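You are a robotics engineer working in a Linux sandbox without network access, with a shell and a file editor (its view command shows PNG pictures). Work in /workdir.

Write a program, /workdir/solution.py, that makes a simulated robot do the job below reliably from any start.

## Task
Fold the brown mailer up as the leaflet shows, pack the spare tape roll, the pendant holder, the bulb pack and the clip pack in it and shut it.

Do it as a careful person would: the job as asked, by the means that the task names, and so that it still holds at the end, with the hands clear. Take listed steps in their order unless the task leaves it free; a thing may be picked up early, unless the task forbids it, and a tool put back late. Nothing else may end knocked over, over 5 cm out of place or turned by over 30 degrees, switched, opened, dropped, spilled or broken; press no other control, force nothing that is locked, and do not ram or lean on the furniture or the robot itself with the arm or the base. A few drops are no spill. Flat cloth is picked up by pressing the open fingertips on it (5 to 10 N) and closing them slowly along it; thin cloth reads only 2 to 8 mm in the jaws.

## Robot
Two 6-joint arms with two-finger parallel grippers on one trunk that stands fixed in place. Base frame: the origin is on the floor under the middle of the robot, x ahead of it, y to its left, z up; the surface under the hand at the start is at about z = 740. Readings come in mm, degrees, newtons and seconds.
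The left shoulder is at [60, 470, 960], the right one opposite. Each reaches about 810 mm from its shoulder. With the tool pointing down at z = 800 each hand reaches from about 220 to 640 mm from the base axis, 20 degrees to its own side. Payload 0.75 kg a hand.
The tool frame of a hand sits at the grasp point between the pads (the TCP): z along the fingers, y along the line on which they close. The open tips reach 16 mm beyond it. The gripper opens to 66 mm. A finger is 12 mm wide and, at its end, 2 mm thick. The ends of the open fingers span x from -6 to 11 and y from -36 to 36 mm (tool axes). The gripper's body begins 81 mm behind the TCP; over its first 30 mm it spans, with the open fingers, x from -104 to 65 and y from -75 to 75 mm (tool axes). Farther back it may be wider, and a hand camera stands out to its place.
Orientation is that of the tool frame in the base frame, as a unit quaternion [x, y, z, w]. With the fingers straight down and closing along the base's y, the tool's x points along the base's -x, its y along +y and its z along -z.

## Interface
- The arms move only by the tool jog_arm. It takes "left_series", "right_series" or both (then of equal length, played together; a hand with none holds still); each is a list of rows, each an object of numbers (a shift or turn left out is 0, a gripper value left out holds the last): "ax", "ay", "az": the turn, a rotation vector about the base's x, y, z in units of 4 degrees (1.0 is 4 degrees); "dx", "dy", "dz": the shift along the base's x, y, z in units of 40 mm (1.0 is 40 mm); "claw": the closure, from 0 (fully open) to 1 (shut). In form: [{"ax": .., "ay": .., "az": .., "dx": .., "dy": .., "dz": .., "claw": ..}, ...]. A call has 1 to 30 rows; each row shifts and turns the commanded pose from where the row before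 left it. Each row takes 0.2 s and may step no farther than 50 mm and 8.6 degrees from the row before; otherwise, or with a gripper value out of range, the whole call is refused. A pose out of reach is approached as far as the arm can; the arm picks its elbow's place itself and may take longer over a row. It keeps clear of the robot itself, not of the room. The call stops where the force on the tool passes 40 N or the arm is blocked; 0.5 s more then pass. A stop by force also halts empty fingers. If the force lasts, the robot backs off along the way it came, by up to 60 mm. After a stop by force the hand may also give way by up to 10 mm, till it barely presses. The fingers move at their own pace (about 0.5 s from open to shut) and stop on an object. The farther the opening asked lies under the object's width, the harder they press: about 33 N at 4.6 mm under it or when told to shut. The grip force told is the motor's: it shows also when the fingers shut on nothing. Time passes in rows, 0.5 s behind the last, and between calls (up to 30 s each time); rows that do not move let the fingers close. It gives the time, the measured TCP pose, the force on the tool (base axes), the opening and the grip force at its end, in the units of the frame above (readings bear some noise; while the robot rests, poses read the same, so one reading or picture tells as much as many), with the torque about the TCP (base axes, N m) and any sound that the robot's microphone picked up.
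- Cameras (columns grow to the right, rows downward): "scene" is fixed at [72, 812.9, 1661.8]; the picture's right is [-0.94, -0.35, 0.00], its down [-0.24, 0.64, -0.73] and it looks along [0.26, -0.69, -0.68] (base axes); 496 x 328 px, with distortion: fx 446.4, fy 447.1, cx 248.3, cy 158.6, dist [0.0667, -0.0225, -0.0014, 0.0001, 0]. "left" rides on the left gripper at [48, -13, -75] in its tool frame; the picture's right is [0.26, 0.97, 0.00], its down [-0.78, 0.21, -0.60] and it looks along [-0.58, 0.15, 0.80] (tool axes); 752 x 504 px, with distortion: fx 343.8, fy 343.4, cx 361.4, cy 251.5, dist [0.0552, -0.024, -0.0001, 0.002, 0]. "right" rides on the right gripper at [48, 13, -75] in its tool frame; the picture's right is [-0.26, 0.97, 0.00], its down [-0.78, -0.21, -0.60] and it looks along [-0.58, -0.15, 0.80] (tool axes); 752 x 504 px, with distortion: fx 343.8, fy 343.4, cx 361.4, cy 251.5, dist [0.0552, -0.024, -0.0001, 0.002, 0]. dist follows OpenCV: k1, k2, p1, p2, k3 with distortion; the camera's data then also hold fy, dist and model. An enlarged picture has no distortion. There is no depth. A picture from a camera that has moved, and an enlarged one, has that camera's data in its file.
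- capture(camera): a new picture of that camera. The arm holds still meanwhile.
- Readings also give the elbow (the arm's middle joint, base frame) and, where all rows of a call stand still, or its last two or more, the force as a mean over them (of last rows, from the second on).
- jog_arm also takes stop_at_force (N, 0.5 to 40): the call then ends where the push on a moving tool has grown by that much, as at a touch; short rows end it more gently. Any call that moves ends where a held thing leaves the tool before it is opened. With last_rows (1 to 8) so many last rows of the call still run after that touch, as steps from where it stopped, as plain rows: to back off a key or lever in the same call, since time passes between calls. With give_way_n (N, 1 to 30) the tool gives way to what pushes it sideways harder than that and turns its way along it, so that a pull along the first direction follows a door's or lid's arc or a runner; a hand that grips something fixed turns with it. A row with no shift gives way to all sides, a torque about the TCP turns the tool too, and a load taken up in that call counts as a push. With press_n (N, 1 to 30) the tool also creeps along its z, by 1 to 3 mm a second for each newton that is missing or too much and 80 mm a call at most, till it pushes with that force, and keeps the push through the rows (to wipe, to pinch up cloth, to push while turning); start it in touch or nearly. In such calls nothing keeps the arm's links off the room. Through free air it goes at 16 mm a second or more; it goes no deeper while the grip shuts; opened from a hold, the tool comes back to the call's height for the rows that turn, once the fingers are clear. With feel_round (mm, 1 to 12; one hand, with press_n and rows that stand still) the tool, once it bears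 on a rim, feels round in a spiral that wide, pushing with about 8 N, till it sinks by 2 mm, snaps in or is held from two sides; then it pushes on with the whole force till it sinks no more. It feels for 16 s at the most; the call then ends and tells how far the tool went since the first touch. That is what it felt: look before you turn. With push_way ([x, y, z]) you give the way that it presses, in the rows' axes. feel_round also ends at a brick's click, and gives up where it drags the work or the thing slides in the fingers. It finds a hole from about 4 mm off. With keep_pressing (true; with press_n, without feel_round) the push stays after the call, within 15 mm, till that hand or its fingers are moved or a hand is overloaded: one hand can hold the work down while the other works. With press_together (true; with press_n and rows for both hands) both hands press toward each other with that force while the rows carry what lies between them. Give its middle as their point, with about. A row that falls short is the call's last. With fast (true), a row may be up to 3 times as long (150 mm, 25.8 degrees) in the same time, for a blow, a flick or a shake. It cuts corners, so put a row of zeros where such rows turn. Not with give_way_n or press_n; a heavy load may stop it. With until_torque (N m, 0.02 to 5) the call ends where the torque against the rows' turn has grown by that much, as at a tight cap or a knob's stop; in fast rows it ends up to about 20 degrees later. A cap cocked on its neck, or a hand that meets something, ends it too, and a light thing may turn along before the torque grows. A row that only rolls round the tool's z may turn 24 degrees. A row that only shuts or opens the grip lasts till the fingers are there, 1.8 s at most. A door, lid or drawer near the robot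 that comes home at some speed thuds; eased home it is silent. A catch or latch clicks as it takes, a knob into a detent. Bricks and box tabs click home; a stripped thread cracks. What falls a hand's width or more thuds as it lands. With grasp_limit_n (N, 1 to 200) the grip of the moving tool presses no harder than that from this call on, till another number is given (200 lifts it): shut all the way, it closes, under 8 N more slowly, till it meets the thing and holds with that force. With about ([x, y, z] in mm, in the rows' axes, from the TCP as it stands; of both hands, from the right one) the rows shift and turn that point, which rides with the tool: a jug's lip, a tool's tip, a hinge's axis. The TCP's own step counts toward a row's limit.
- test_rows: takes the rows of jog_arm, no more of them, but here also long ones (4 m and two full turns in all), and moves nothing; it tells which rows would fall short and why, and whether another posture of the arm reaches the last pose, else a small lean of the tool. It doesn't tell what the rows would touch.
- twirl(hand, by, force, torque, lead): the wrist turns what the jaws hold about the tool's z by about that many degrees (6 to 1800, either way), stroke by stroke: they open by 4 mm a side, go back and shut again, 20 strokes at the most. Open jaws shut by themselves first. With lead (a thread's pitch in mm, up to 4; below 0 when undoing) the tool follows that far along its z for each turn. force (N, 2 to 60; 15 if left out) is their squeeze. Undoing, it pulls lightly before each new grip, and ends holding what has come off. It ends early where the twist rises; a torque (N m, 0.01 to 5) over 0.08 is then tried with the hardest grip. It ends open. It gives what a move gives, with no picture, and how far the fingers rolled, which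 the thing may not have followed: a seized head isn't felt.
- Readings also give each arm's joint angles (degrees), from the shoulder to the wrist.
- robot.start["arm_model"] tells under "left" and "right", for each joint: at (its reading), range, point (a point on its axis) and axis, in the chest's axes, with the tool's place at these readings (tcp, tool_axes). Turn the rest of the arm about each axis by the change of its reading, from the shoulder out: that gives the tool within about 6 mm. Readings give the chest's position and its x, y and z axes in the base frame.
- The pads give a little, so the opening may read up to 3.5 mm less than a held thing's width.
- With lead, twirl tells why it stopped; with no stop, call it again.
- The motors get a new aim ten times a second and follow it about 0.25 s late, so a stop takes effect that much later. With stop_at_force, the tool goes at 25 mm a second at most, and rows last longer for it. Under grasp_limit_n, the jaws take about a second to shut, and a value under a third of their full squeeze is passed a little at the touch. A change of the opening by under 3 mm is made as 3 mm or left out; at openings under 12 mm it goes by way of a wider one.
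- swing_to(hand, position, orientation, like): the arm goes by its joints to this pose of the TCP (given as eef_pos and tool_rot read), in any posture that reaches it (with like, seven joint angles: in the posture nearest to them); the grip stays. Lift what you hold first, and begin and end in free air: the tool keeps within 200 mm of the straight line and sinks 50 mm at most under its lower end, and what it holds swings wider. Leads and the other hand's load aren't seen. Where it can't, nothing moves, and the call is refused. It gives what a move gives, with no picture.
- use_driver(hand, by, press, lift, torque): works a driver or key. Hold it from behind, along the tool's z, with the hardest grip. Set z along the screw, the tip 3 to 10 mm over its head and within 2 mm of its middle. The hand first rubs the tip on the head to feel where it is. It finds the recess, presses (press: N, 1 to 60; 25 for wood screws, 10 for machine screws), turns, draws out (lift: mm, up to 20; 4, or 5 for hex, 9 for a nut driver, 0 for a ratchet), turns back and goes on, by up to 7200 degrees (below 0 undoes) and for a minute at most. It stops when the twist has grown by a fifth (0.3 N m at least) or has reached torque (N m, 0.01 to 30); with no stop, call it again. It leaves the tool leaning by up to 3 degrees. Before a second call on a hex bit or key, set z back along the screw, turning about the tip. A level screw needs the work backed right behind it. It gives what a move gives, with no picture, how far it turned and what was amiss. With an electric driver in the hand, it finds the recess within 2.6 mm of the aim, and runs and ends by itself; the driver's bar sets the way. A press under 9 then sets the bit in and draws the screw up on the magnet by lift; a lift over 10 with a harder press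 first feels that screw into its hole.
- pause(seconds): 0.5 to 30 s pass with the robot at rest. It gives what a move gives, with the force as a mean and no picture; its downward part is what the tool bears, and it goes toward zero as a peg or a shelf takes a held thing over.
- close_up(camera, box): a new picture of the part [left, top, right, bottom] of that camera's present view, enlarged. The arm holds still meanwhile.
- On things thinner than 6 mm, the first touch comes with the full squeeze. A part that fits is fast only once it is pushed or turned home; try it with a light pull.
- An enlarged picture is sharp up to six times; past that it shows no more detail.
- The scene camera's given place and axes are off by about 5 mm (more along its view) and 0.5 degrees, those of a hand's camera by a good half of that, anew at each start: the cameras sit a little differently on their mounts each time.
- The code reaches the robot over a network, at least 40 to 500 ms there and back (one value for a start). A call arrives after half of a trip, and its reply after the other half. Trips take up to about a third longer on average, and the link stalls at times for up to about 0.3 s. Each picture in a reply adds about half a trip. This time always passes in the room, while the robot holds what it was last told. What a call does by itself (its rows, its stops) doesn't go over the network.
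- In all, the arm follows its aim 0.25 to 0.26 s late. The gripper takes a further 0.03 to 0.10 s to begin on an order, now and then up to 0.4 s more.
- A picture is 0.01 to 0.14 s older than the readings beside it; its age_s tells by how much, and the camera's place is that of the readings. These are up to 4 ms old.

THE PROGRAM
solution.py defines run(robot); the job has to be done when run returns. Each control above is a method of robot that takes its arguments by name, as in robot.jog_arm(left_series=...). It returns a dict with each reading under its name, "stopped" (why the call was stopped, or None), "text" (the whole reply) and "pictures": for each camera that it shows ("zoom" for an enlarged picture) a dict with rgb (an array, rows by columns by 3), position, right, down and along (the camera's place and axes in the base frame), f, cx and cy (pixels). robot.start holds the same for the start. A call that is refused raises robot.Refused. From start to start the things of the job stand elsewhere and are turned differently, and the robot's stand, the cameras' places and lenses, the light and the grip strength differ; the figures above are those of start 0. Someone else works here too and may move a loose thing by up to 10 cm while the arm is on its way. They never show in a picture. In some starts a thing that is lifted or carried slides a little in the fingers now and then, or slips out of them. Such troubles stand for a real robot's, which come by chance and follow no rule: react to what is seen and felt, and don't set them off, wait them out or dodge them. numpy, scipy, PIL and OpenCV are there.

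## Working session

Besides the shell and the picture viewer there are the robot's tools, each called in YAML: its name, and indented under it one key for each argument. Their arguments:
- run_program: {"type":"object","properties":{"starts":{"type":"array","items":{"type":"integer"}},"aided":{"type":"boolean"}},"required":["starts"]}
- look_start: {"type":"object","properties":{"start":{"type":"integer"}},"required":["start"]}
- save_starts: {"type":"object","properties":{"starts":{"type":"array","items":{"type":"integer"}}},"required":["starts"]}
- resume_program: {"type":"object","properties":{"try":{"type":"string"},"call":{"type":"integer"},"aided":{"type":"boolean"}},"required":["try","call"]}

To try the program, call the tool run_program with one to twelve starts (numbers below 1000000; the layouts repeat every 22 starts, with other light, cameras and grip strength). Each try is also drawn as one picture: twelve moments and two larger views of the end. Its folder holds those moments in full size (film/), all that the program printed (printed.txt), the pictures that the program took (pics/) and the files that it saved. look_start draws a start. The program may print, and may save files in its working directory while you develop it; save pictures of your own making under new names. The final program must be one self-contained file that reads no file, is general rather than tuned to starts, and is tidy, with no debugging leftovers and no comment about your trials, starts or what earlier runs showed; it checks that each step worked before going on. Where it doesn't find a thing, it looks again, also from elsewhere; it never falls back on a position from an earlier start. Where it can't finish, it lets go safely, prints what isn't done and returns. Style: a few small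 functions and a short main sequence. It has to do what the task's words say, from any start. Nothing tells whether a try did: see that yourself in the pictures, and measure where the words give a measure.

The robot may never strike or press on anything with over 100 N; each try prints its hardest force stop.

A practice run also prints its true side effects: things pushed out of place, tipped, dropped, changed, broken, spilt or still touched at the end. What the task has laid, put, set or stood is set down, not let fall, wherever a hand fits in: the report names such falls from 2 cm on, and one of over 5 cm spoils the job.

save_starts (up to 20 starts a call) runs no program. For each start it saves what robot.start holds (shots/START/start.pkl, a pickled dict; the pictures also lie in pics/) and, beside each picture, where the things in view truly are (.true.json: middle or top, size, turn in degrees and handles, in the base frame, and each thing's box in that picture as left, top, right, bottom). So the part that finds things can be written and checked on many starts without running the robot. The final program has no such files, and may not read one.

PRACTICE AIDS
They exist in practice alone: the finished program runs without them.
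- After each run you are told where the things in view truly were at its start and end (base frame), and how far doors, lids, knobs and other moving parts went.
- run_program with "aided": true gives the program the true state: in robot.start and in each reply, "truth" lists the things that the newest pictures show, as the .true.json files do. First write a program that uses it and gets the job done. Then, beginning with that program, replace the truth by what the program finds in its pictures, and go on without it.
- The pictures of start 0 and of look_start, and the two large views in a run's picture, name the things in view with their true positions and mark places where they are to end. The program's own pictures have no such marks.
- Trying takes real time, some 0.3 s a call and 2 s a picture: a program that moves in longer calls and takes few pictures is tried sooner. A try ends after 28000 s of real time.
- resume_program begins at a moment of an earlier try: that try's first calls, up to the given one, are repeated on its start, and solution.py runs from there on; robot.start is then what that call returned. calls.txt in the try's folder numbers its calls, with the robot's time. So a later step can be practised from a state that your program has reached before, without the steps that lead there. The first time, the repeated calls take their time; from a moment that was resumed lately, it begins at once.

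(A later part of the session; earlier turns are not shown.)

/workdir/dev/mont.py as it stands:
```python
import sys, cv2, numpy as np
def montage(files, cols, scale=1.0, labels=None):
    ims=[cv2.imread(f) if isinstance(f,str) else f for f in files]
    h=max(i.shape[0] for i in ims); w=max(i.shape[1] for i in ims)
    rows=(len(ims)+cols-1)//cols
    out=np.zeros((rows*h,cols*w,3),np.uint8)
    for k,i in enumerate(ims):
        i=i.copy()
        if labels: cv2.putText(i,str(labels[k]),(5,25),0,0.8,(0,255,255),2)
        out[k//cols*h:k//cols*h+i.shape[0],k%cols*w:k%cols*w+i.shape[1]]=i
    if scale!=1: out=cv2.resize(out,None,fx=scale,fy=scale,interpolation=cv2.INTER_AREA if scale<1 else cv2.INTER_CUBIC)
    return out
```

View /workdir/v/a.png

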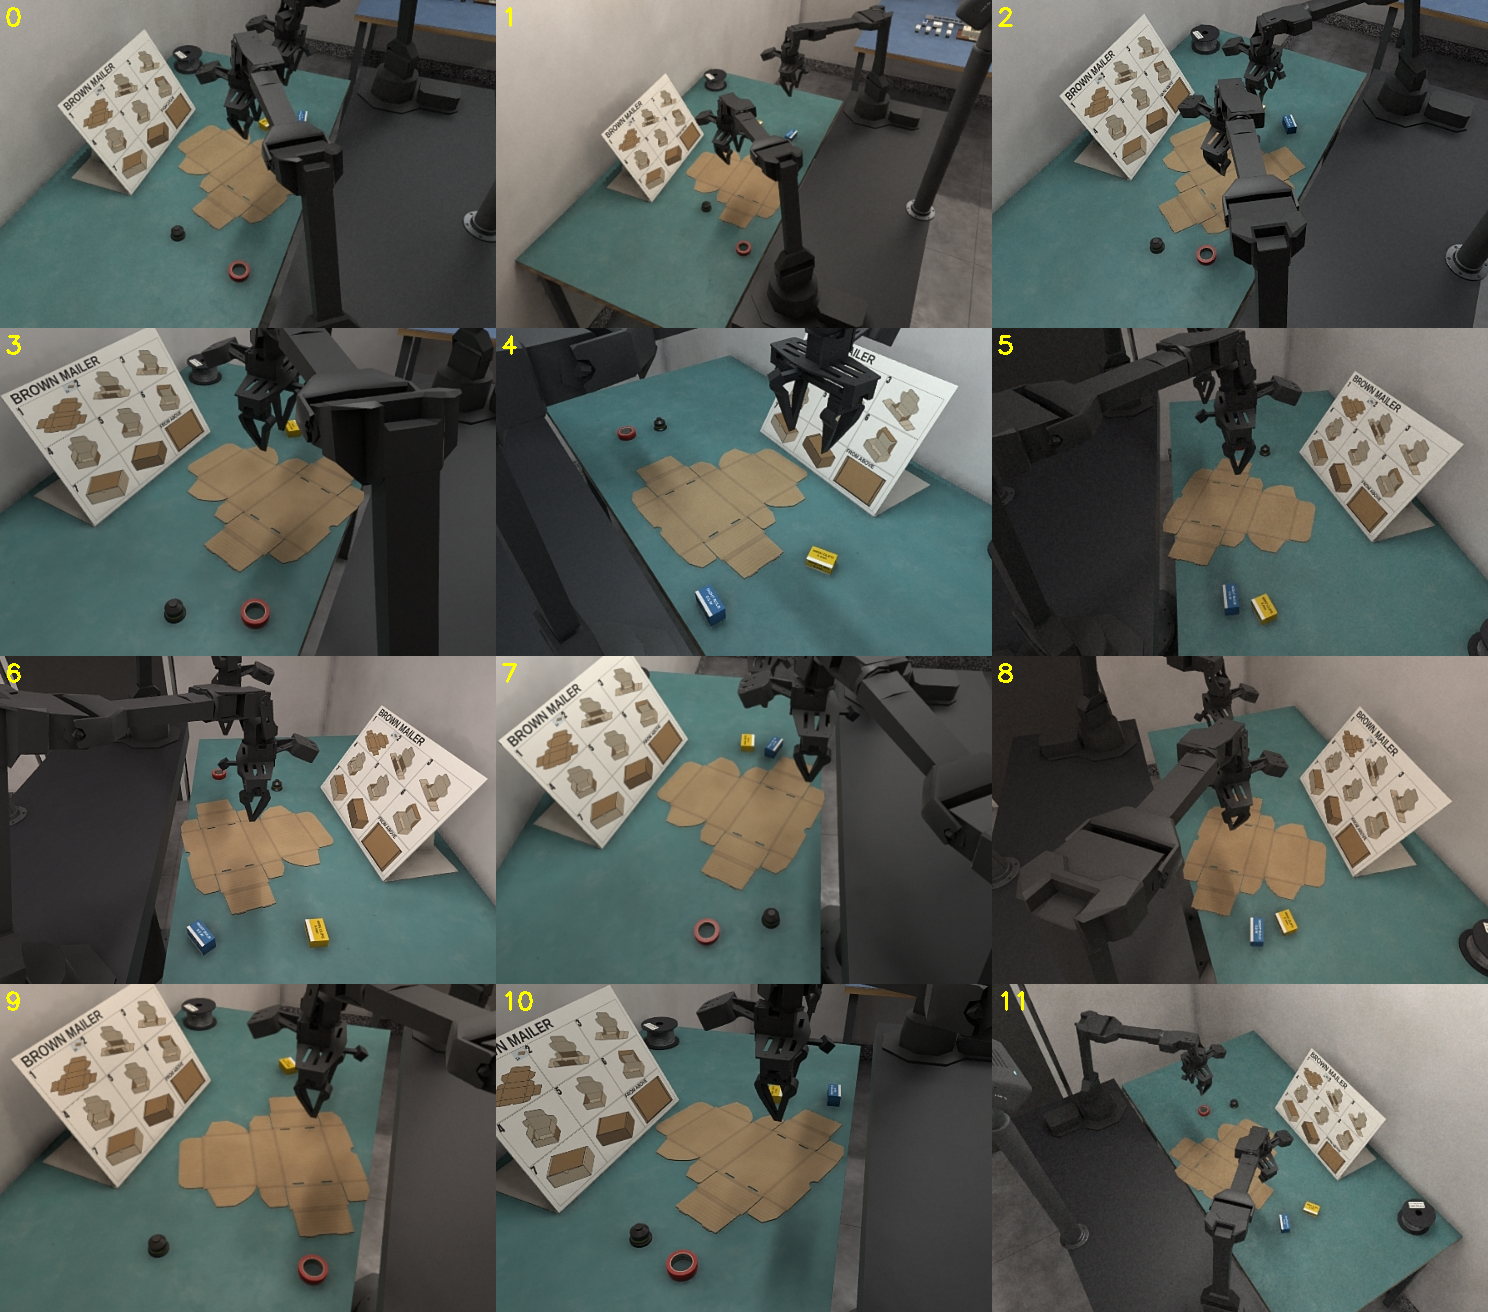

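```bash
cd /workdir; cat > solution.py <<'EOF'
import numpy as np, json
def run(robot):
    r=robot.start
    print(r.keys())
    for t in r.get('truth',[]): print(t)
    r=robot.jog_arm(left_series=[{'dy':1.0}]*6,right_series=[{'dy':-0.3}]*6)
    print(r['text'])
    print(r.keys(), r['pictures'].keys())
    for t in r.get('truth',[]): print(t)
    r=robot.capture(camera='scene')
    print(r['text'])
    r=robot.close_up(camera='scene',box=[260,20,470,200])
    r=robot.close_up(camera='scene',box=[120,110,330,260])
    print(r['text'])
    r=robot.swing_to(hand='right',position=[450,-150,1000],orientation=[0,0.966,0,0.259])
    print(r['text'])
    r=robot.capture(camera='right')
    r=robot.swing_to(hand='right',position=[350,-150,1000],orientation=[0,0.966,0,-0.259])
    print(r['text'])
    r=robot.capture(camera='right')
EOF
```

```text
(no output)
```

run_program:
  starts: [4]
  aided: true

```text
start 4: the program ran to its end; ended at 6 s after 8 calls; force stops 0; side effects: none; picture: runs/003_start4/film.png
truly, at the start (base frame, mm): brown mailer middle [377.0, -142.0, 741.0], turned -85.0 degrees; spare tape roll middle [355.0, 234.0, 748.0], turned 52.0 degrees; brown mailer inside top [381.0, -141.0, 743.0], turned -85.0 degrees; pendant holder middle [450.0, 220.0, 756.0], turned -118.0 degrees; bulb pack middle [259.0, -378.0, 755.0], turned -94.0 degrees; clip pack middle [486.0, -414.0, 751.0], turned -62.0 degrees; brown mailer left inner wall middle [362.0, 45.0, 741.0], turned to 0.0 degrees (shut 90.0, open 0.0); brown mailer left wall top middle [364.0, 13.0, 741.0], turned to 0.0 degrees (shut 90.0, open 0.0); brown mailer left outer wall middle [367.0, -19.0, 741.0], turned to -0.0 degrees (shut 90.0, open 0.0); brown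 mailer left front ear middle [284.0, -34.0, 741.0], turned to -0.0 degrees (shut 90.0, open 0.0); brown mailer left back ear middle [451.0, -20.0, 741.0], turned to 0.0 degrees (shut 90.0, open 0.0); brown mailer right inner wall middle [392.0, -328.0, 741.0], turned to 0.0 degrees (shut 90.0, open 0.0); brown mailer left lid wing middle [538.0, -25.0, 741.0], turned to 0.0 degrees (shut 90.0, open 0.0); brown mailer front wall middle [292.0, -148.0, 741.0], turned to 0.0 degrees (shut 90.0, open 0.0); brown mailer right wall top middle [389.0, -296.0, 741.0], turned to 0.0 degrees (shut 90.0, open 0.0); brown mailer back wall middle [462.0, -135.0, 741.0], turned to -0.0 degrees (shut 90.0, open 0.0)
truly, at the end (base frame, mm): brown mailer middle [377.0, -142.0, 741.0], turned -85.0 degrees; spare tape roll middle [355.0, 234.0, 748.0], turned 52.0 degrees; brown mailer inside top [381.0, -141.0, 743.0], turned -85.0 degrees; pendant holder middle [450.0, 220.0, 756.0], turned -118.0 degrees; bulb pack middle [259.0, -378.0, 755.0], turned -94.0 degrees; clip pack middle [486.0, -414.0, 751.0], turned -62.0 degrees; brown mailer front wall middle [292.0, -148.0, 741.0], turned to 0.0 degrees (shut 90.0, open 0.0); brown mailer back wall middle [462.0, -135.0, 741.0], turned to -0.0 degrees (shut 90.0, open 0.0); brown mailer right outer wall middle [387.0, -264.0, 741.0], turned to -0.0 degrees (shut 90.0, open 0.0); brown mailer right front ear middle [302.0, -263.0, 741.0], turned to -0.0 degrees (shut 90.0, open 0.0); brown mailer left outer wall middle [367.0, -19.0, 741.0], turned to -0.0 degrees (shut 90.0, open 0.0); brown mailer left front ear middle [284.0, -34.0, 741.0], turned to -0.0 degrees (shut 90.0, open 0.0); brown mailer right wall top middle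 [389.0, -296.0, 741.0], turned to 0.0 degrees (shut 90.0, open 0.0); brown mailer right back ear middle [470.0, -249.0, 741.0], turned to 0.0 degrees (shut 90.0, open 0.0); brown mailer left wall top middle [364.0, 13.0, 741.0], turned to 0.0 degrees (shut 90.0, open 0.0); brown mailer left back ear middle [451.0, -20.0, 741.0], turned to 0.0 degrees (shut 90.0, open 0.0)
truly, parts that move: brown mailer left inner wall turns from 90 (shut) to 0 (open) degrees: 0 at the start, 0 to 0 on the way, 0 at the end; brown mailer left wall top turns from 90 (shut) to 0 (open) degrees: 0 at the start, 0 to 0 on the way, 0 at the end; brown mailer left outer wall turns from 90 (shut) to 0 (open) degrees: -0 at the start, -0 to -0 on the way, -0 at the end; brown mailer left front ear turns from 90 (shut) to 0 (open) degrees: -0 at the start, -0 to -0 on the way, -0 at the end; brown mailer left back ear turns from 90 (shut) to 0 (open) degrees: 0 at the start, 0 to 0 on the way, 0 at the end; brown mailer right inner wall turns from 90 (shut) to 0 (open) degrees: 0 at the start, 0 to 0 on the way, 0 at the end; brown mailer left lid wing turns from 90 (shut) to 0 (open) degrees: 0 at the start, 0 to 0 on the way, 0 at the end; brown mailer front wall turns from 90 (shut) to 0 (open) degrees: 0 at the start, 0 to 0 on the way, 0 at the end
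ght back ear', 'centre': [470.0, -249.0, 741.0], 'handles': [[468.0, -269.0, 741.0]], 'moves': 'turns', 'axis': [-1.0, -0.08, 0.0], 'pivot': [470.0, -224.0, 741.0], 'now': 0.0, 'shut_open': [90.0, 0.0]}
{'name': 'brown mailer right front ear', 'centre': [302.0, -263.0, 741.0], 'handles': [[308.0, -282.0, 741.0]], 'moves': 'turns', 'axis': [-1.0, -0.08, 0.0], 'pivot': [298.0, -238.0, 741.0], 'now': -0.0, 'shut_open': [90.0, 0.0]}
{'name': 'brown mailer left outer wall', 'centre': [367.0, -19.0, 741.0], 'moves': 'turns', 'axis': [1.0, 0.08, 0.0], 'pivot': [369.0, -49.0, 741.0], 'now': -0.0, 'shut_open': [90.0, 0.0]}
{'name': 'brown mailer left back ear', 'centre': [451.0, -20.0, 741.0], 'handles': [[446.0, -1.0, 741.0]], 'moves': 'turns', 'axis': [1.0, 0.08, 0.0], 'pivot': [456.0, -45.0, 741.0], 'now': 0.0, 'shut_open': [90.0, 0.0]}
{'name': 'brown mailer left front ear', 'centre': [284.0, -34.0, 741.0], 'handles': [[286.0, -14.0, 741.0]], 'moves': 'turns', 'axis': [1.0, 0.08, 0.0], 'pivot': [284.0, -59.0, 741.0], 'now': -0.0, 'shut_open': [90.0, 0.0]}
taken
2.17 times; it has an f, cx and cy of its own
time_s: 4.0
left_eef_pos: [352.0, 278.8, 1012.8]
left_tool_rot: [0.0, 1.0, 0.006, -0.01]
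left_force: [4.4, -3.4, 1.6]
left_wrist_torque: [0.14, 0.1, -0.01]
left_opening: 65.9
left_grasp_force: 0.0
left_joint angles: [33.2, -0.4, 0.0, 99.5, 0.1, 82.2, 33.1]
left_elbow: [108.1, 439.1, 1259.8]
right_eef_pos: [447.3, -154.3, 992.8]
right_tool_rot: [0.0, 0.969, -0.01, 0.248]
right_force: [-4.4, -5.8, -1.6]
right_wrist_torque: [-0.06, 0.13, -0.06]
right_opening: 65.9
right_grasp_force: 0.1
right_joint angles: [47.6, 15.9, 0.0, 86.4, -24.9, 60.7, 56.6]
right_elbow: [154.0, -366.9, 1232.1]
chest position: [-0.0, -0.0, 960.0]
chest axes: [[1.0, 0.0, 0.0], [0.0, 1.0, 0.0], [0.0, 0.0, 1.0]]
time_s: 5.9
left_eef_pos: [352.1, 279.2, 1012.8]
left_tool_rot: [0.0, 1.0, 0.006, -0.01]
left_force: [4.7, -2.8, 1.2]
left_wrist_torque: [0.12, 0.05, 0.02]
left_opening: 65.9
left_grasp_force: 0.1
left_joint angles: [33.1, -0.4, 0.0, 99.6, 0.1, 82.2, 33.1]
left_elbow: [108.1, 439.1, 1259.8]
right_eef_pos: [347.9, -150.7, 994.4]
right_tool_rot: [0.004, 0.966, -0.006, -0.26]
right_force: [-7.8, -7.3, -2.8]
right_wrist_torque: [0.02, -0.13, -0.06]
right_opening: 65.9
right_grasp_force: 0.0
right_joint angles: [39.6, 30.7, 0.0, 63.2, 19.4, 109.5, 42.7]
right_elbow: [218.0, -340.2, 1187.0]
chest position: [-0.0, -0.0, 960.0]
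chest axes: [[1.0, 0.0, 0.0], [0.0, 1.0, 0.0], [0.0, 0.0, 1.0]]
```

```bash
cd /workdir; ls -R runs/003_start4; cat runs/003_start4/calls.txt; head -c 5000 runs/003_start4/printed.txt
```

```text
runs/003_start4:
calls.txt
film
film.png
pics
printed.txt
solution.py

runs/003_start4/film:
00_0s.png
01_0s.png
02_0s.png
03_2s.png
04_2s.png
05_2s.png
06_2s.png
07_2s.png
08_2s.png
09_6s.png
10_6s.png
11_6s.png

runs/003_start4/pics:
000_left.json
000_left.png
000_right.json
000_right.png
000_scene.json
000_scene.png
002_scene.json
002_scene.png
003_zoom.json
003_zoom.png
004_zoom.json
004_zoom.png
006_right.json
006_right.png
008_right.json
008_right.png
1 1.9 s jog_arm
2 2.0 s capture
3 2.1 s close_up
4 2.2 s close_up
5 4.0 s swing_to
6 4.1 s capture
7 5.9 s swing_to
8 6.0 s capture
dict_keys(['stopped', 'text', 'time_s', 'left_eef_pos', 'left_tool_rot', 'left_force', 'left_wrist_torque', 'left_opening', 'left_grasp_force', 'left_joint angles', 'left_elbow', 'right_eef_pos', 'right_tool_rot', 'right_force', 'right_wrist_torque', 'right_opening', 'right_grasp_force', 'right_joint angles', 'right_elbow', 'chest position', 'chest axes', 'truth', 'pictures', 'arm_model'])
{'name': 'brown mailer', 'centre': [377.0, -142.0, 741.0], 'size': [186.0, 113.0, 3.0], 'yaw': -85.0, 'tilt': 0, 'foot_top_z': [740.0, 743.0]}
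{'name': 'spare tape roll', 'centre': [355.0, 234.0, 748.0], 'size': [49.0, 49.0, 17.0], 'yaw': 52.0, 'tilt': 0, 'foot_top_z': [740.0, 757.0]}
{'name': 'brown mailer inside', 'top': [381.0, -141.0, 743.0], 'size': [142.0, 86.0], 'yaw': -85.0}
{'name': 'pendant holder', 'centre': [450.0, 220.0, 756.0], 'size': [38.0, 38.0, 32.0], 'yaw': -118.0, 'tilt': 0, 'foot_top_z': [740.0, 772.0]}
{'name': 'bulb pack', 'centre': [259.0, -378.0, 755.0], 'size': [56.0, 30.0, 30.0], 'yaw': -94.0, 'tilt': 0, 'foot_top_z': [740.0, 770.0]}
{'name': 'clip pack', 'centre': [486.0, -414.0, 751.0], 'size': [50.0, 36.0, 22.0], 'yaw': -62.0, 'tilt': 0, 'foot_top_z': [740.0, 762.0]}
{'name': 'brown mailer left inner wall', 'centre': [362.0, 45.0, 741.0], 'handles': [[360.0, 65.0, 741.0]], 'moves': 'turns', 'axis': [1.0, 0.08, 0.0], 'pivot': [364.0, 16.0, 741.0], 'now': 0.0, 'shut_open': [90.0, 0.0]}
{'name': 'brown mailer left wall top', 'centre': [364.0, 13.0, 741.0], 'moves': 'turns', 'axis': [1.0, 0.08, 0.0], 'pivot': [365.0, 9.0, 741.0], 'now': 0.0, 'shut_open': [90.0, 0.0]}
{'name': 'brown mailer left outer wall', 'centre': [367.0, -19.0, 741.0], 'moves': 'turns', 'axis': [1.0, 0.08, 0.0], 'pivot': [369.0, -49.0, 741.0], 'now': -0.0, 'shut_open': [90.0, 0.0]}
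{'name': 'brown mailer left front ear', 'centre': [284.0, -34.0, 741.0], 'handles': [[286.0, -14.0, 741.0]], 'moves': 'turns', 'axis': [1.0, 0.08, 0.0], 'pivot': [284.0, -59.0, 741.0], 'now': -0.0, 'shut_open': [90.0, 0.0]}
{'name': 'brown mailer left back ear', 'centre': [451.0, -20.0, 741.0], 'handles': [[446.0, -1.0, 741.0]], 'moves': 'turns', 'axis': [1.0, 0.08, 0.0], 'pivot': [456.0, -45.0, 741.0], 'now': 0.0, 'shut_open': [90.0, 0.0]}
{'name': 'brown mailer right inner wall', 'centre': [392.0, -328.0, 741.0], 'handles': [[394.0, -348.0, 741.0]], 'moves': 'turns', 'axis': [-1.0, -0.08, 0.0], 'pivot': [390.0, -299.0, 741.0], 'now': 0.0, 'shut_open': [90.0, 0.0]}
{'name': 'brown mailer left lid wing', 'centre': [538.0, -25.0, 741.0], 'handles': [[548.0, -4.0, 741.0]], 'moves': 'turns', 'axis': [1.0, 0.08, 0.0], 'pivot': [537.0, -46.0, 741.0], 'now': 0.0, 'shut_open': [90.0, 0.0]}
{'name': 'brown mailer front wall', 'centre': [292.0, -148.0, 741.0], 'moves': 'turns', 'axis': [-0.08, 1.0, 0.0], 'pivot': [321.0, -146.0, 741.0], 'now': 0.0, 'shut_open': [90.0, 0.0]}
{'name': 'brown mailer right wall top', 'centre': [389.0, -296.0, 741.0], 'moves': 'turns', 'axis': [-1.0, -0.08, 0.0], 'pivot': [389.0, -292.0, 741.0], 'now': 0.0, 'shut_open': [90.0, 0.0]}
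{'name': 'brown mailer back wall', 'centre': [462.0, -135.0, 741.0], 'moves': 'turns', 'axis': [0.08, -1.0, 0.0], 'pivot': [433.0, -137.0, 741.0], 'now': -0.0, 'shut_open': [90.0, 0.0]}
time_s: 1.9
left_eef_pos: [352.4, 278.3, 1013.1]
left_tool_rot: [0.0, 1.0, 0.006, -0.01]
left_force: [6.3, -4.8, 1.8]
left_wrist_torque: [0.11, 0.15, 0.01]
left_opening: 65.9
left_grasp_force: 0.0
left_joint angles: [33.2, -0.3, 0.0, 99.4, 0.1, 82.2, 33.1]
left_elbow: [108.0, 438.1, 1260.1]
right_eef_pos: [422.2, -479.8, 1060.3]
right_tool_rot: [-0.002, 1.0, 0.001, -0.012]
right_force: [7.7, 0.5, 3.7]
right_wrist_torque: [0.02, 0.12, -0.02]
right_opening: 65.9
right_grasp_force: 0.0
right_joint angles: [-1.6, 1.5, 0.0, 88.2, 0.0, 91.8, -1.8]
right_elbow: [127.0, -472.2, 1257.9]
left joints allow a turn about the tool's z of: [200.0, -140.0]
right joints allow a turn about the tool's z of: [170.0, -170.0]
chest position: [-0.0, -0.0, 960.0]
chest axes: [[1.0, 0.0, 0.0], [0.0, 1.0, 0.0], [0.0, 0.0, 1.0]]
dict_keys(['stopped', 'text', 'time_s', 'left_eef_pos', 'left_tool_rot', 'left_force', 'left_wrist_torque', 'left_opening', 'left_grasp_force', 'left_joint angles', 'left_elbow', 'right_eef_pos', 'right_tool_rot', 'right_force', 'right_wrist_torque', 'right_opening', 'right_grasp_force', 'right_joint angles', 'right_elbow', "left joints allow a turn about the tool's z of", "right joints allow a turn about the tool's z of", 'chest position', 'chest axes', 'truth', 'pictures']) dict_keys([])
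{'name': 'brown mailer', 'centre': [377.0, -142.0, 741.0], 'size': [186.0, 113.0, 3.0], 'yaw': -85.0, 'tilt': 0, 'foot_top_z': [740.0, 743.0]}
{'name': 'spare tape roll', 'centre': [355.0, 234.0, 748.0], 'size': [49.0, 49.0, 17.0], 'yaw': 52.0, 'tilt': 0, 'foot_top_z': [740.0, 757.0]}
{'name': 'brown mailer inside', 'top': [381.0, -141.0, 743.0], 'size': [142.0, 86.0], 'yaw': -85.0}
{'name': 'pendant holder', 'centre': [450.0, 220.0, 
```

View /workdir/runs/003_start4/pics/003_zoom.png

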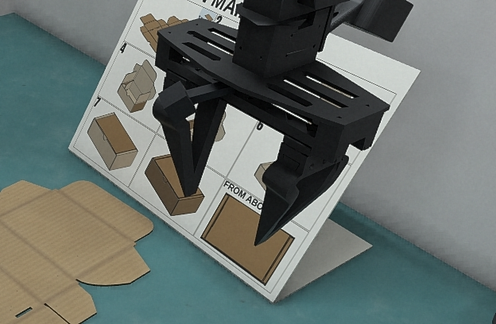

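View /workdir/runs/003_start4/pics/004_zoom.png

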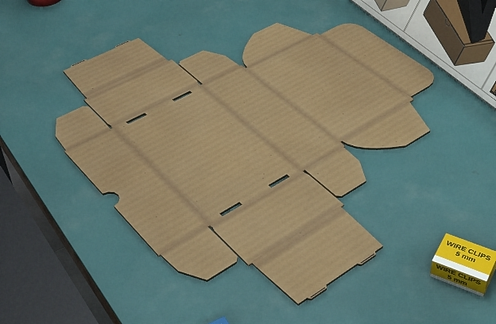

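View /workdir/runs/003_start4/pics/006_right.png

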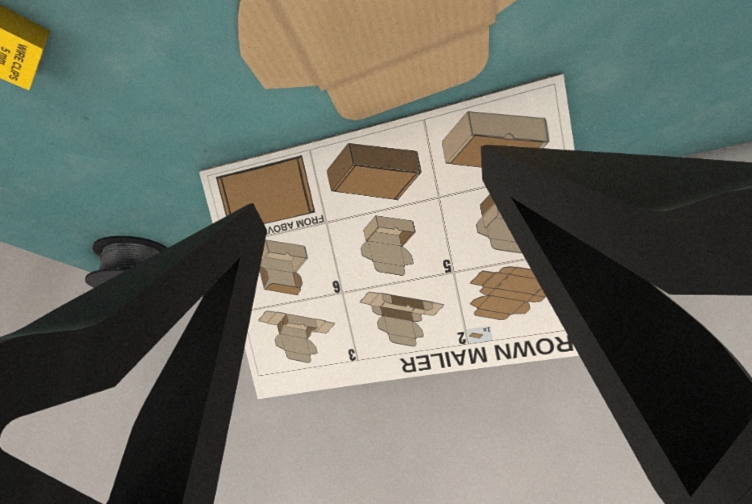

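View /workdir/runs/003_start4/film.png

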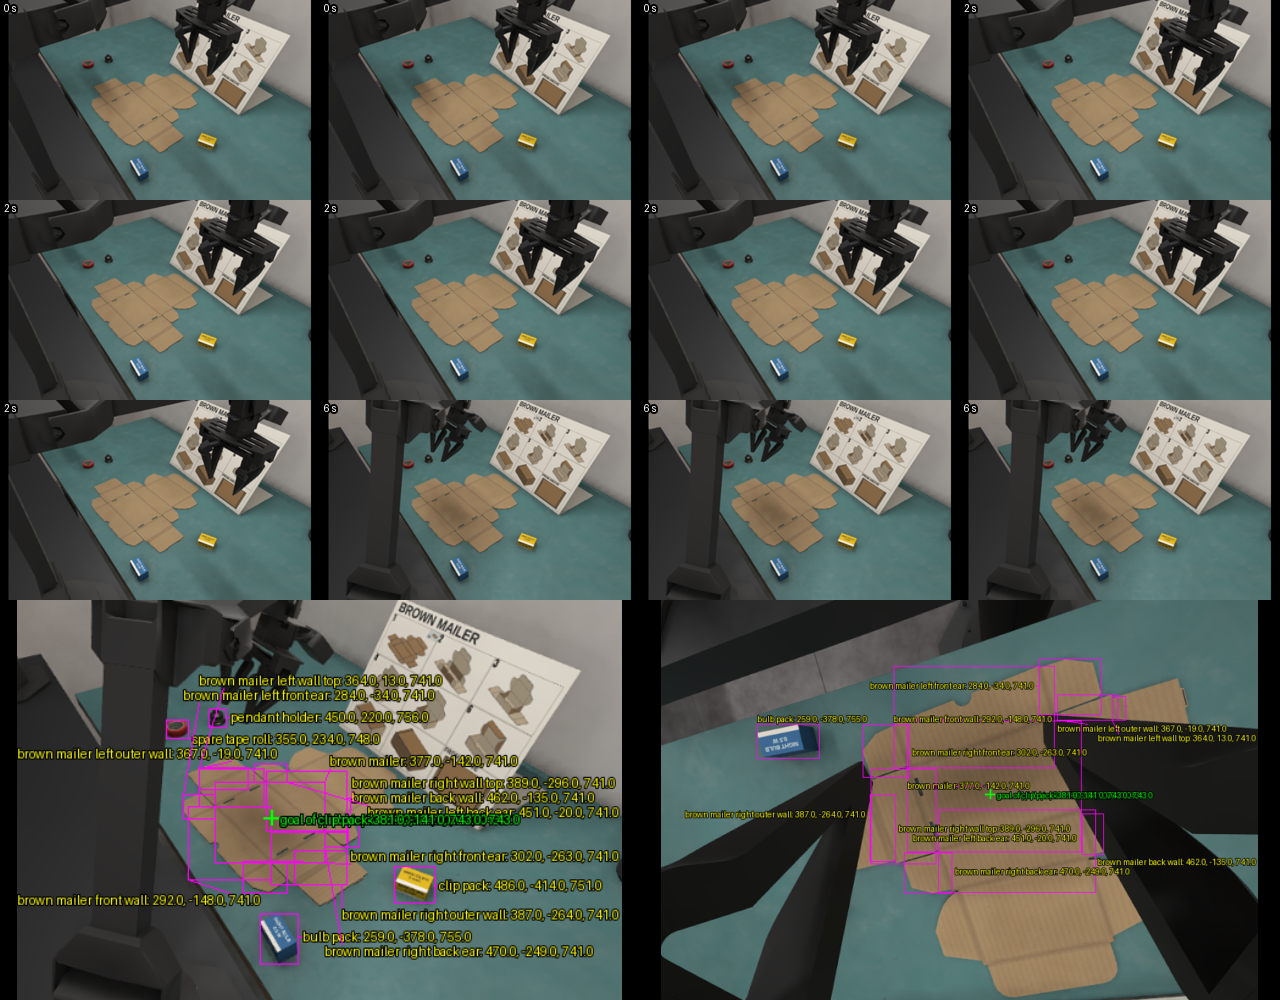

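```bash
cd /workdir; cat > solution.py <<'EOF'
import numpy as np, json
def run(robot):
    r=robot.swing_to(hand='left',position=[350,300,1000],orientation=[0,1,0,0])
    r=robot.swing_to(hand='right',position=[450,-150,1000],orientation=[0,0.966,0,0.259])
    r=robot.capture(camera='right')
    for b in [[215,140,335,235],[315,120,435,215],[420,95,560,190],[240,220,360,310],[325,195,455,290],[240,295,360,385],[335,270,465,365],[450,245,580,345]]:
        robot.close_up(camera='right',box=b)
    robot.swing_to(hand='right',position=[350,-300,1000],orientation=[0,1,0,0])
    r=robot.capture(camera='scene')
    for i in range(3):
        for j in range(3):
            x,y=330+38*j-22*i,42+26*j+30*i
            robot.close_up(camera='scene',box=[x-40,y-28,x+44,y+28])
EOF
```

```text
(no output)
```

run_program:
  starts: [4]

```text
start 4: the program ran to its end; ended at 7 s after 22 calls; force stops 0; side effects: none; picture: runs/004_start4/film.png
truly, at the start (base frame, mm): brown mailer middle [377.0, -142.0, 741.0], turned -85.0 degrees; spare tape roll middle [355.0, 234.0, 748.0], turned 52.0 degrees; brown mailer inside top [381.0, -141.0, 743.0], turned -85.0 degrees; pendant holder middle [450.0, 220.0, 756.0], turned -118.0 degrees; bulb pack middle [259.0, -378.0, 755.0], turned -94.0 degrees; clip pack middle [486.0, -414.0, 751.0], turned -62.0 degrees; brown mailer left inner wall middle [362.0, 45.0, 741.0], turned to 0.0 degrees (shut 90.0, open 0.0); brown mailer left wall top middle [364.0, 13.0, 741.0], turned to 0.0 degrees (shut 90.0, open 0.0); brown mailer left outer wall middle [367.0, -19.0, 741.0], turned to -0.0 degrees (shut 90.0, open 0.0); brown mailer left front ear middle [284.0, -34.0, 741.0], turned to -0.0 degrees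 (shut 90.0, open 0.0); brown mailer left back ear middle [451.0, -20.0, 741.0], turned to 0.0 degrees (shut 90.0, open 0.0); brown mailer right inner wall middle [392.0, -328.0, 741.0], turned to 0.0 degrees (shut 90.0, open 0.0); brown mailer left lid wing middle [538.0, -25.0, 741.0], turned to 0.0 degrees (shut 90.0, open 0.0); brown mailer front wall middle [292.0, -148.0, 741.0], turned to 0.0 degrees (shut 90.0, open 0.0); brown mailer right wall top middle [389.0, -296.0, 741.0], turned to 0.0 degrees (shut 90.0, open 0.0); brown mailer back wall middle [462.0, -135.0, 741.0], turned to -0.0 degrees (shut 90.0, open 0.0)
truly, at the end (base frame, mm): brown mailer middle [377.0, -142.0, 741.0], turned -85.0 degrees; spare tape roll middle [355.0, 234.0, 748.0], turned 52.0 degrees; brown mailer inside top [381.0, -141.0, 743.0], turned -85.0 degrees; pendant holder middle [450.0, 220.0, 756.0], turned -118.0 degrees; bulb pack middle [259.0, -378.0, 755.0], turned -94.0 degrees; clip pack middle [486.0, -414.0, 751.0], turned -62.0 degrees; brown mailer right wall top middle [389.0, -296.0, 741.0], turned to 0.0 degrees (shut 90.0, open 0.0); brown mailer right outer wall middle [387.0, -264.0, 741.0], turned to -0.0 degrees (shut 90.0, open 0.0); brown mailer right inner wall middle [392.0, -328.0, 741.0], turned to 0.0 degrees (shut 90.0, open 0.0); brown mailer right front ear middle [302.0, -263.0, 741.0], turned to -0.0 degrees (shut 90.0, open 0.0); brown mailer right back ear middle [470.0, -249.0, 741.0], turned to 0.0 degrees (shut 90.0, open 0.0); brown mailer front wall middle [292.0, -148.0, 741.0], turned to 0.0 degrees (shut 90.0, open 0.0); brown mailer back wall middle [462.0, -135.0, 741.0], turned to -0.0 degrees (shut 90.0, open 0.0); brown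 mailer right lid wing middle [555.0, -231.0, 741.0], turned to 0.0 degrees (shut 90.0, open 0.0); brown mailer left inner wall middle [362.0, 45.0, 741.0], turned to 0.0 degrees (shut 90.0, open 0.0); brown mailer lid middle [546.0, -128.0, 741.0], turned to -0.0 degrees (shut 90.0, open 0.0)
truly, parts that move: brown mailer left inner wall turns from 90 (shut) to 0 (open) degrees: 0 at the start, 0 to 0 on the way, 0 at the end; brown mailer left wall top turns from 90 (shut) to 0 (open) degrees: 0 at the start, 0 to 0 on the way, 0 at the end; brown mailer left outer wall turns from 90 (shut) to 0 (open) degrees: -0 at the start, -0 to -0 on the way, -0 at the end; brown mailer left front ear turns from 90 (shut) to 0 (open) degrees: -0 at the start, -0 to -0 on the way, -0 at the end; brown mailer left back ear turns from 90 (shut) to 0 (open) degrees: 0 at the start, 0 to 0 on the way, 0 at the end; brown mailer right inner wall turns from 90 (shut) to 0 (open) degrees: 0 at the start, 0 to 0 on the way, 0 at the end; brown mailer left lid wing turns from 90 (shut) to 0 (open) degrees: 0 at the start, 0 to 0 on the way, 0 at the end; brown mailer front wall turns from 90 (shut) to 0 (open) degrees: 0 at the start, 0 to 0 on the way, 0 at the end
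```

```bash
cd /workdir; python3 -c "
import sys,glob; sys.path.insert(0,'dev')
from mont import *
f=sorted(glob.glob('runs/004_start4/pics/*zoom.png'))
print(f)
cv2.imwrite('v/a.png',montage([cv2.rotate(cv2.imread(x),cv2.ROTATE_180) for x in f[:8]],3,0.7))
cv2.imwrite('v/b.png',montage(f[8:],3,1))
"
```

```text
['runs/004_start4/pics/004_zoom.png', 'runs/004_start4/pics/005_zoom.png', 'runs/004_start4/pics/006_zoom.png', 'runs/004_start4/pics/007_zoom.png', 'runs/004_start4/pics/008_zoom.png', 'runs/004_start4/pics/009_zoom.png', 'runs/004_start4/pics/010_zoom.png', 'runs/004_start4/pics/011_zoom.png', 'runs/004_start4/pics/015_zoom.png', 'runs/004_start4/pics/016_zoom.png', 'runs/004_start4/pics/017_zoom.png', 'runs/004_start4/pics/018_zoom.png', 'runs/004_start4/pics/019_zoom.png', 'runs/004_start4/pics/020_zoom.png', 'runs/004_start4/pics/021_zoom.png', 'runs/004_start4/pics/022_zoom.png', 'runs/004_start4/pics/023_zoom.png']
```

View /workdir/v/a.png

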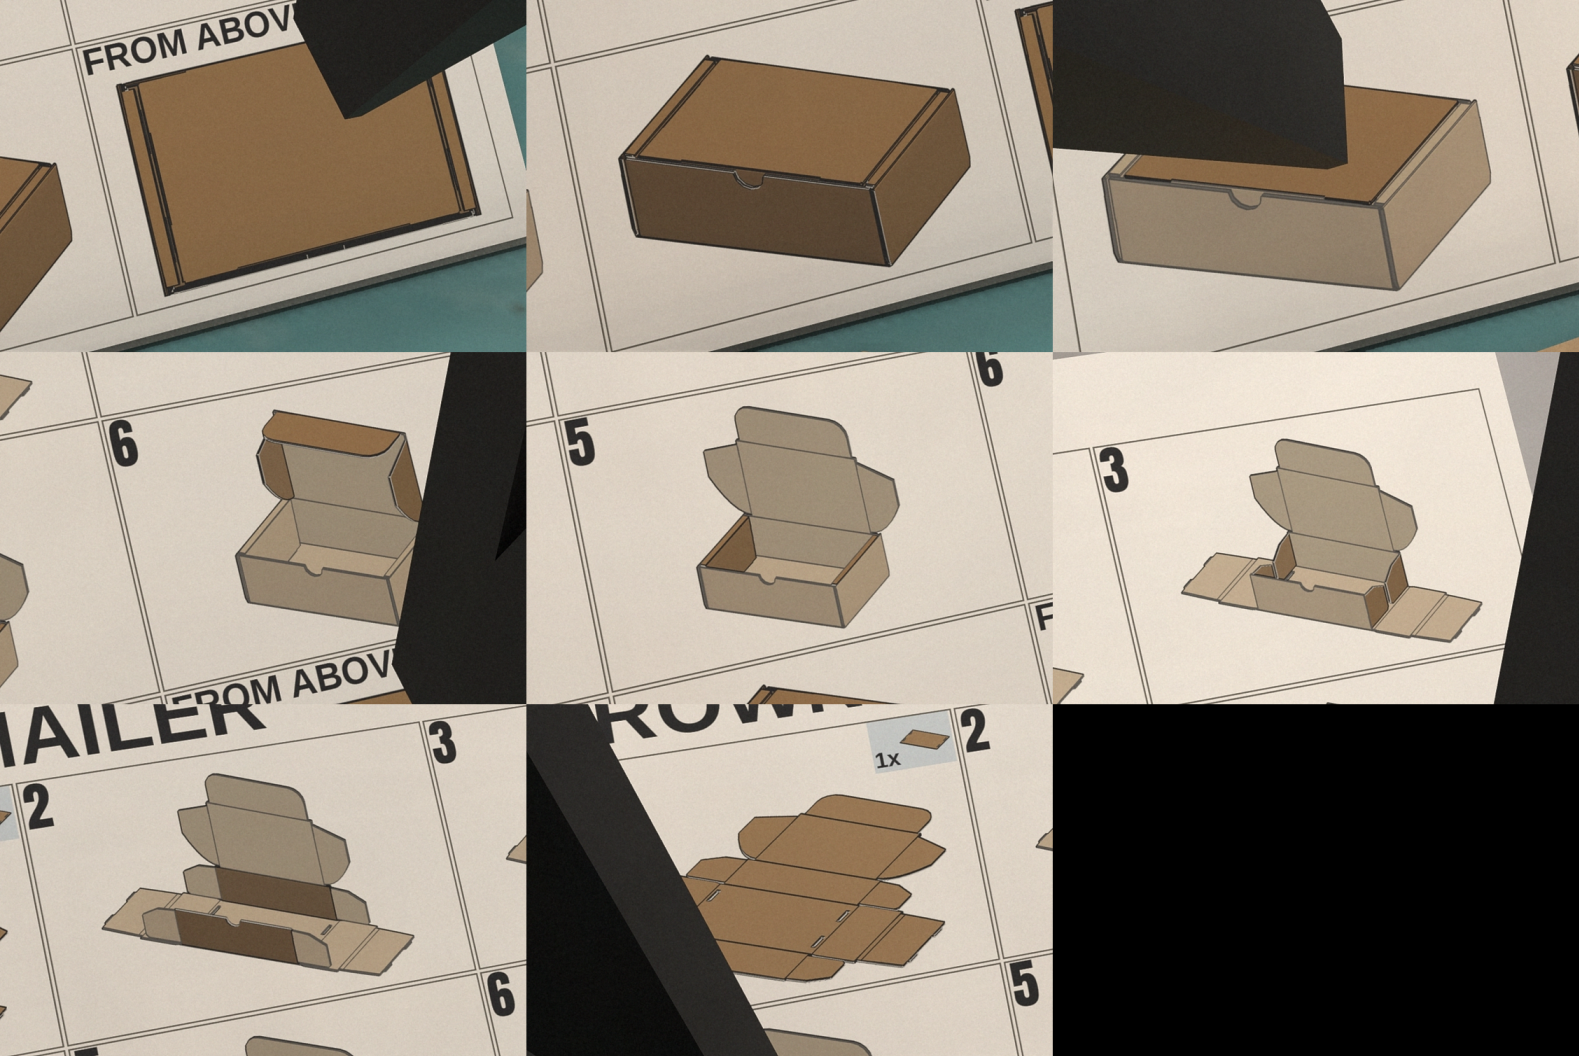

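View /workdir/v/b.png

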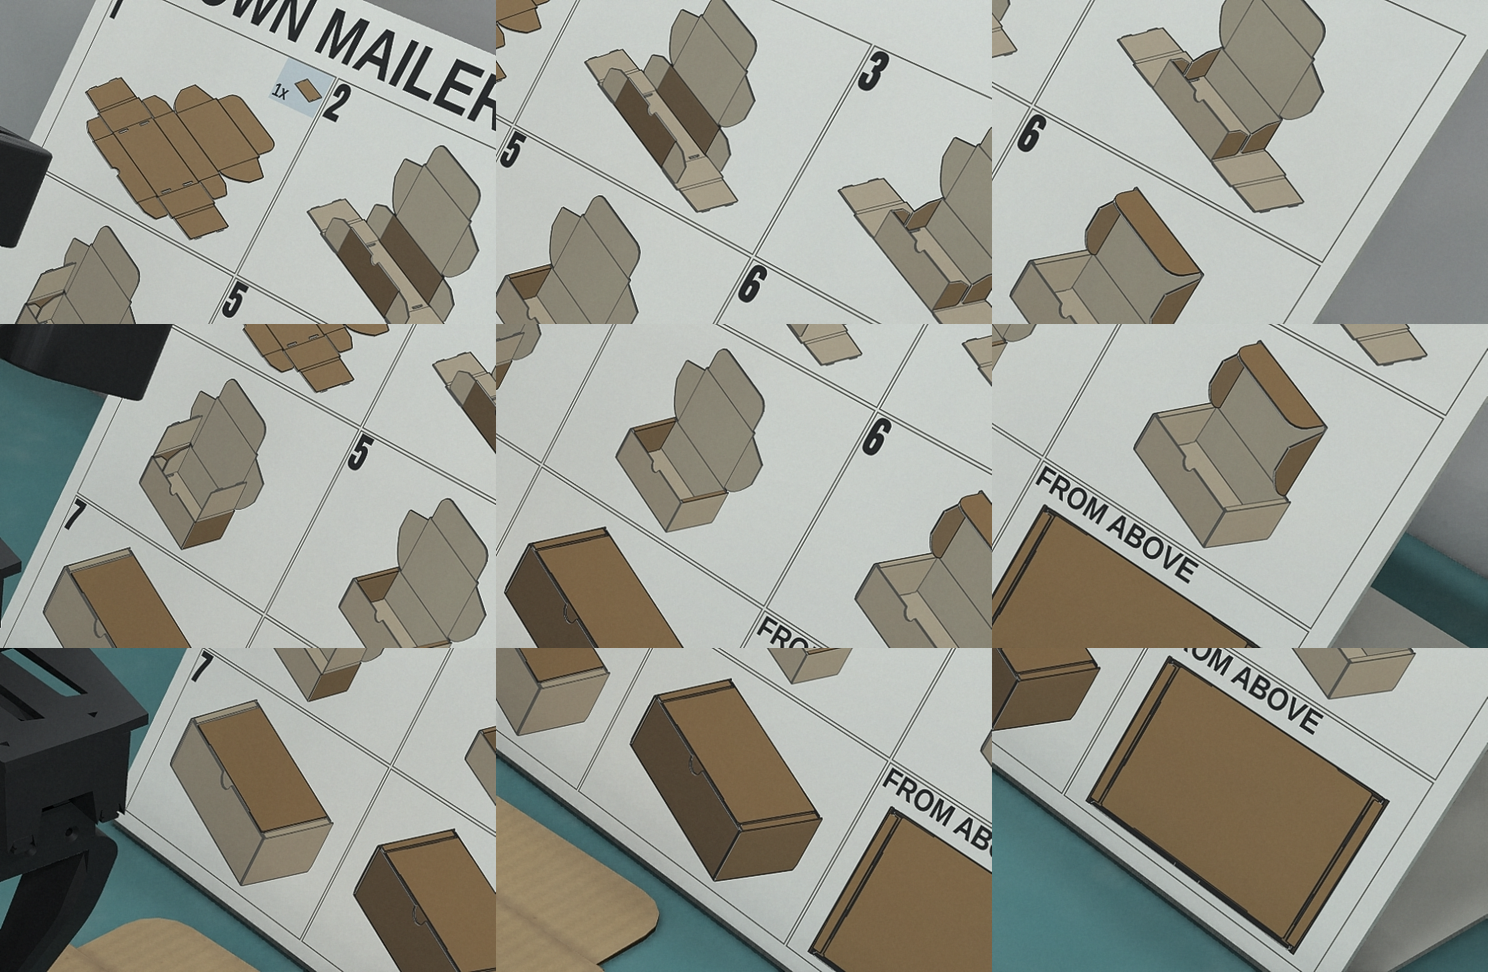

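```bash
cd /workdir; pip list 2>/dev/null | head -40; which gcc g++ cc; cat > dev/geo0.py <<'EOF'
import json,numpy as np
acc={}
for i in range(22):
    T={}
    for c in ['scene','left','right']:
        for t in json.load(open(f'/workdir/shots/{i}/pics/000_{c}.true.json'))['things']: T[t['name']]=t
    m=T['brown mailer']; c=np.array(m['centre']); a=np.radians(m['yaw']+90)
    R=np.array([[np.cos(a),np.sin(a),0],[-np.sin(a),np.cos(a),0],[0,0,1]])
    for n,t in T.items():
        if 'pivot' in t:
            row=np.r_[R@(np.array(t['pivot'])-c),R@(np.array(t['centre'])-c),R@(np.array(t['handles'][0])-c) if 'handles' in t else [0,0,0]]
            acc.setdefault(n,[]).append(row)
for n,v in sorted(acc.items()):
    print(n,len(v),np.round(np.mean(v,0)[[0,1,3,4,6,7]],1))
EOF
python3 dev/geo0.py
cat > solution.py <<'EOF'
import numpy as np, json
def run(robot):
    r=robot.swing_to(hand='left',position=[350,400,1000],orientation=[0,1,0,0])
    robot.swing_to(hand='right',position=[300,-520,1100],orientation=[0,1,0,0])
    r=robot.capture(camera='scene')
    for x in (130,210):
        for y in (115,175):
            robot.close_up(camera='scene',box=[x,y,x+120,y+80])
    robot.close_up(camera='scene',box=[215,215,275,255])
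    robot.swing_to(hand='right',position=[480,-150,1050],orientation=[0,0.95,0,-0.31])
    robot.capture(camera='right')
EOF
```

```text
brown mailer back wall 12 [56.4  0.1 85.9 -0.2  0.   0. ]
brown mailer front wall 11 [-56.3   0.  -85.1   0.2   0.    0. ]
brown mailer left back ear 12 [ 86.4  89.9  84.4 114.7  80.4 134.5]
brown mailer left front ear 18 [-86.1  90.  -84.1 115.1 -80.  134.6]
brown mailer left inner wall 18 [ 0.000e+00  1.583e+02  0.000e+00  1.868e+02 -1.000e-01  2.074e+02]
brown mailer left lid wing 4 [167.9  82.2 170.4 103.3 182.2 123.2]
brown mailer left outer wall 20 [2.000e-01 9.350e+01 1.000e-01 1.226e+02 0.000e+00 0.000e+00]
brown mailer left wall top 19 [ 1.000e-01  1.514e+02 -0.000e+00  1.550e+02  0.000e+00  0.000e+00]
brown mailer lid 3 [114.5   0.5 169.4   0.2   0.    0. ]
brown mailer right back ear 19 [  86.5  -89.8   84.1 -114.6   80.3 -134.2]
brown mailer right front ear 12 [ -86.3  -89.8  -84.2 -114.7  -80.2 -134.3]
brown mailer right inner wall 21 [ 0.000e+00 -1.581e+02  1.000e-01 -1.866e+02 -0.000e+00 -2.074e+02]
brown mailer right lid wing 10 [ 168.   -82.   170.5 -103.2  182.4 -122.9]
brown mailer right outer wall 19 [ 1.000e-01 -9.310e+01  2.000e-01 -1.225e+02  0.000e+00  0.000e+00]
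brown mailer right wall top 20 [ 1.000e-01 -1.513e+02 -0.000e+00 -1.548e+02  0.000e+00  0.000e+00]
brown mailer tuck flap 2 [224.2   0.3 249.7   0.3 267.5   0.7]which: no gcc in (/usr/local/sbin:/usr/local/bin:/usr/sbin:/usr/bin:/sbin:/bin)
which: no g++ in (/usr/local/sbin:/usr/local/bin:/usr/sbin:/usr/bin:/sbin:/bin)
which: no cc in (/usr/local/sbin:/usr/local/bin:/usr/sbin:/usr/bin:/sbin:/bin)
```

run_program:
  starts: [4]
  aided: true

```text
start 4: the program crashed; ended at 4 s after 9 calls; force stops 0; side effects: none; picture: runs/005_start4/film.png
truly, at the start (base frame, mm): brown mailer middle [377.0, -142.0, 741.0], turned -85.0 degrees; spare tape roll middle [355.0, 234.0, 748.0], turned 52.0 degrees; brown mailer inside top [381.0, -141.0, 743.0], turned -85.0 degrees; pendant holder middle [450.0, 220.0, 756.0], turned -118.0 degrees; bulb pack middle [259.0, -378.0, 755.0], turned -94.0 degrees; clip pack middle [486.0, -414.0, 751.0], turned -62.0 degrees; brown mailer left inner wall middle [362.0, 45.0, 741.0], turned to 0.0 degrees (shut 90.0, open 0.0); brown mailer left wall top middle [364.0, 13.0, 741.0], turned to 0.0 degrees (shut 90.0, open 0.0); brown mailer left outer wall middle [367.0, -19.0, 741.0], turned to -0.0 degrees (shut 90.0, open 0.0); brown mailer left front ear middle [284.0, -34.0, 741.0], turned to -0.0 degrees (shut 90.0, open 0.0); brown mailer left back ear middle [451.0, -20.0, 741.0], turned to 0.0 degrees (shut 90.0, open 0.0); brown mailer right inner wall middle [392.0, -328.0, 741.0], turned to 0.0 degrees (shut 90.0, open 0.0); brown mailer left lid wing middle [538.0, -25.0, 741.0], turned to 0.0 degrees (shut 90.0, open 0.0); brown mailer front wall middle [292.0, -148.0, 741.0], turned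 to 0.0 degrees (shut 90.0, open 0.0); brown mailer right wall top middle [389.0, -296.0, 741.0], turned to 0.0 degrees (shut 90.0, open 0.0); brown mailer back wall middle [462.0, -135.0, 741.0], turned to -0.0 degrees (shut 90.0, open 0.0)
truly, at the end (base frame, mm): brown mailer middle [377.0, -142.0, 741.0], turned -85.0 degrees; spare tape roll middle [355.0, 234.0, 748.0], turned 52.0 degrees; brown mailer inside top [381.0, -141.0, 743.0], turned -85.0 degrees; pendant holder middle [450.0, 220.0, 756.0], turned -118.0 degrees; bulb pack middle [259.0, -378.0, 755.0], turned -94.0 degrees; clip pack middle [486.0, -414.0, 751.0], turned -62.0 degrees; brown mailer right inner wall middle [392.0, -328.0, 741.0], turned to 0.0 degrees (shut 90.0, open 0.0); brown mailer right wall top middle [389.0, -296.0, 741.0], turned to 0.0 degrees (shut 90.0, open 0.0); brown mailer left inner wall middle [362.0, 45.0, 741.0], turned to 0.0 degrees (shut 90.0, open 0.0); brown mailer right front ear middle [302.0, -263.0, 741.0], turned to -0.0 degrees (shut 90.0, open 0.0); brown mailer right outer wall middle [387.0, -264.0, 741.0], turned to -0.0 degrees (shut 90.0, open 0.0)
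truly, parts that move: brown mailer left inner wall turns from 90 (shut) to 0 (open) degrees: 0 at the start, 0 to 0 on the way, 0 at the end; brown mailer left wall top turns from 90 (shut) to 0 (open) degrees: 0 at the start, 0 to 0 on the way, 0 at the end; brown mailer left outer wall turns from 90 (shut) to 0 (open) degrees: -0 at the start, -0 to -0 on the way, -0 at the end; brown mailer left front ear turns from 90 (shut) to 0 (open) degrees: -0 at the start, -0 to -0 on the way, -0 at the end; brown mailer left back ear turns from 90 (shut) to 0 (open) degrees: 0 at the start, 0 to 0 on the way, 0 at the end; brown mailer right inner wall turns from 90 (shut) to 0 (open) degrees: 0 at the start, 0 to 0 on the way, 0 at the end; brown mailer left lid wing turns from 90 (shut) to 0 (open) degrees: 0 at the start, 0 to 0 on the way, 0 at the end; brown mailer front wall turns from 90 (shut) to 0 (open) degrees: 0 at the start, 0 to 0 on the way, 0 at the end
Traceback (most recent call last):
  File "solution.py", line 10, in run
    robot.swing_to(hand='right',position=[480,-150,1050],orientation=[0,0.95,0,-0.31])
    ~~~~~~~~~~~~~~^^^^^^^^^^^^^^^^^^^^^^^^^^^^^^^^^^^^^^^^^^^^^^^^^^^^^^^^^^^^^^^^^^^^
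Refused: it found no way there; nothing moved
```

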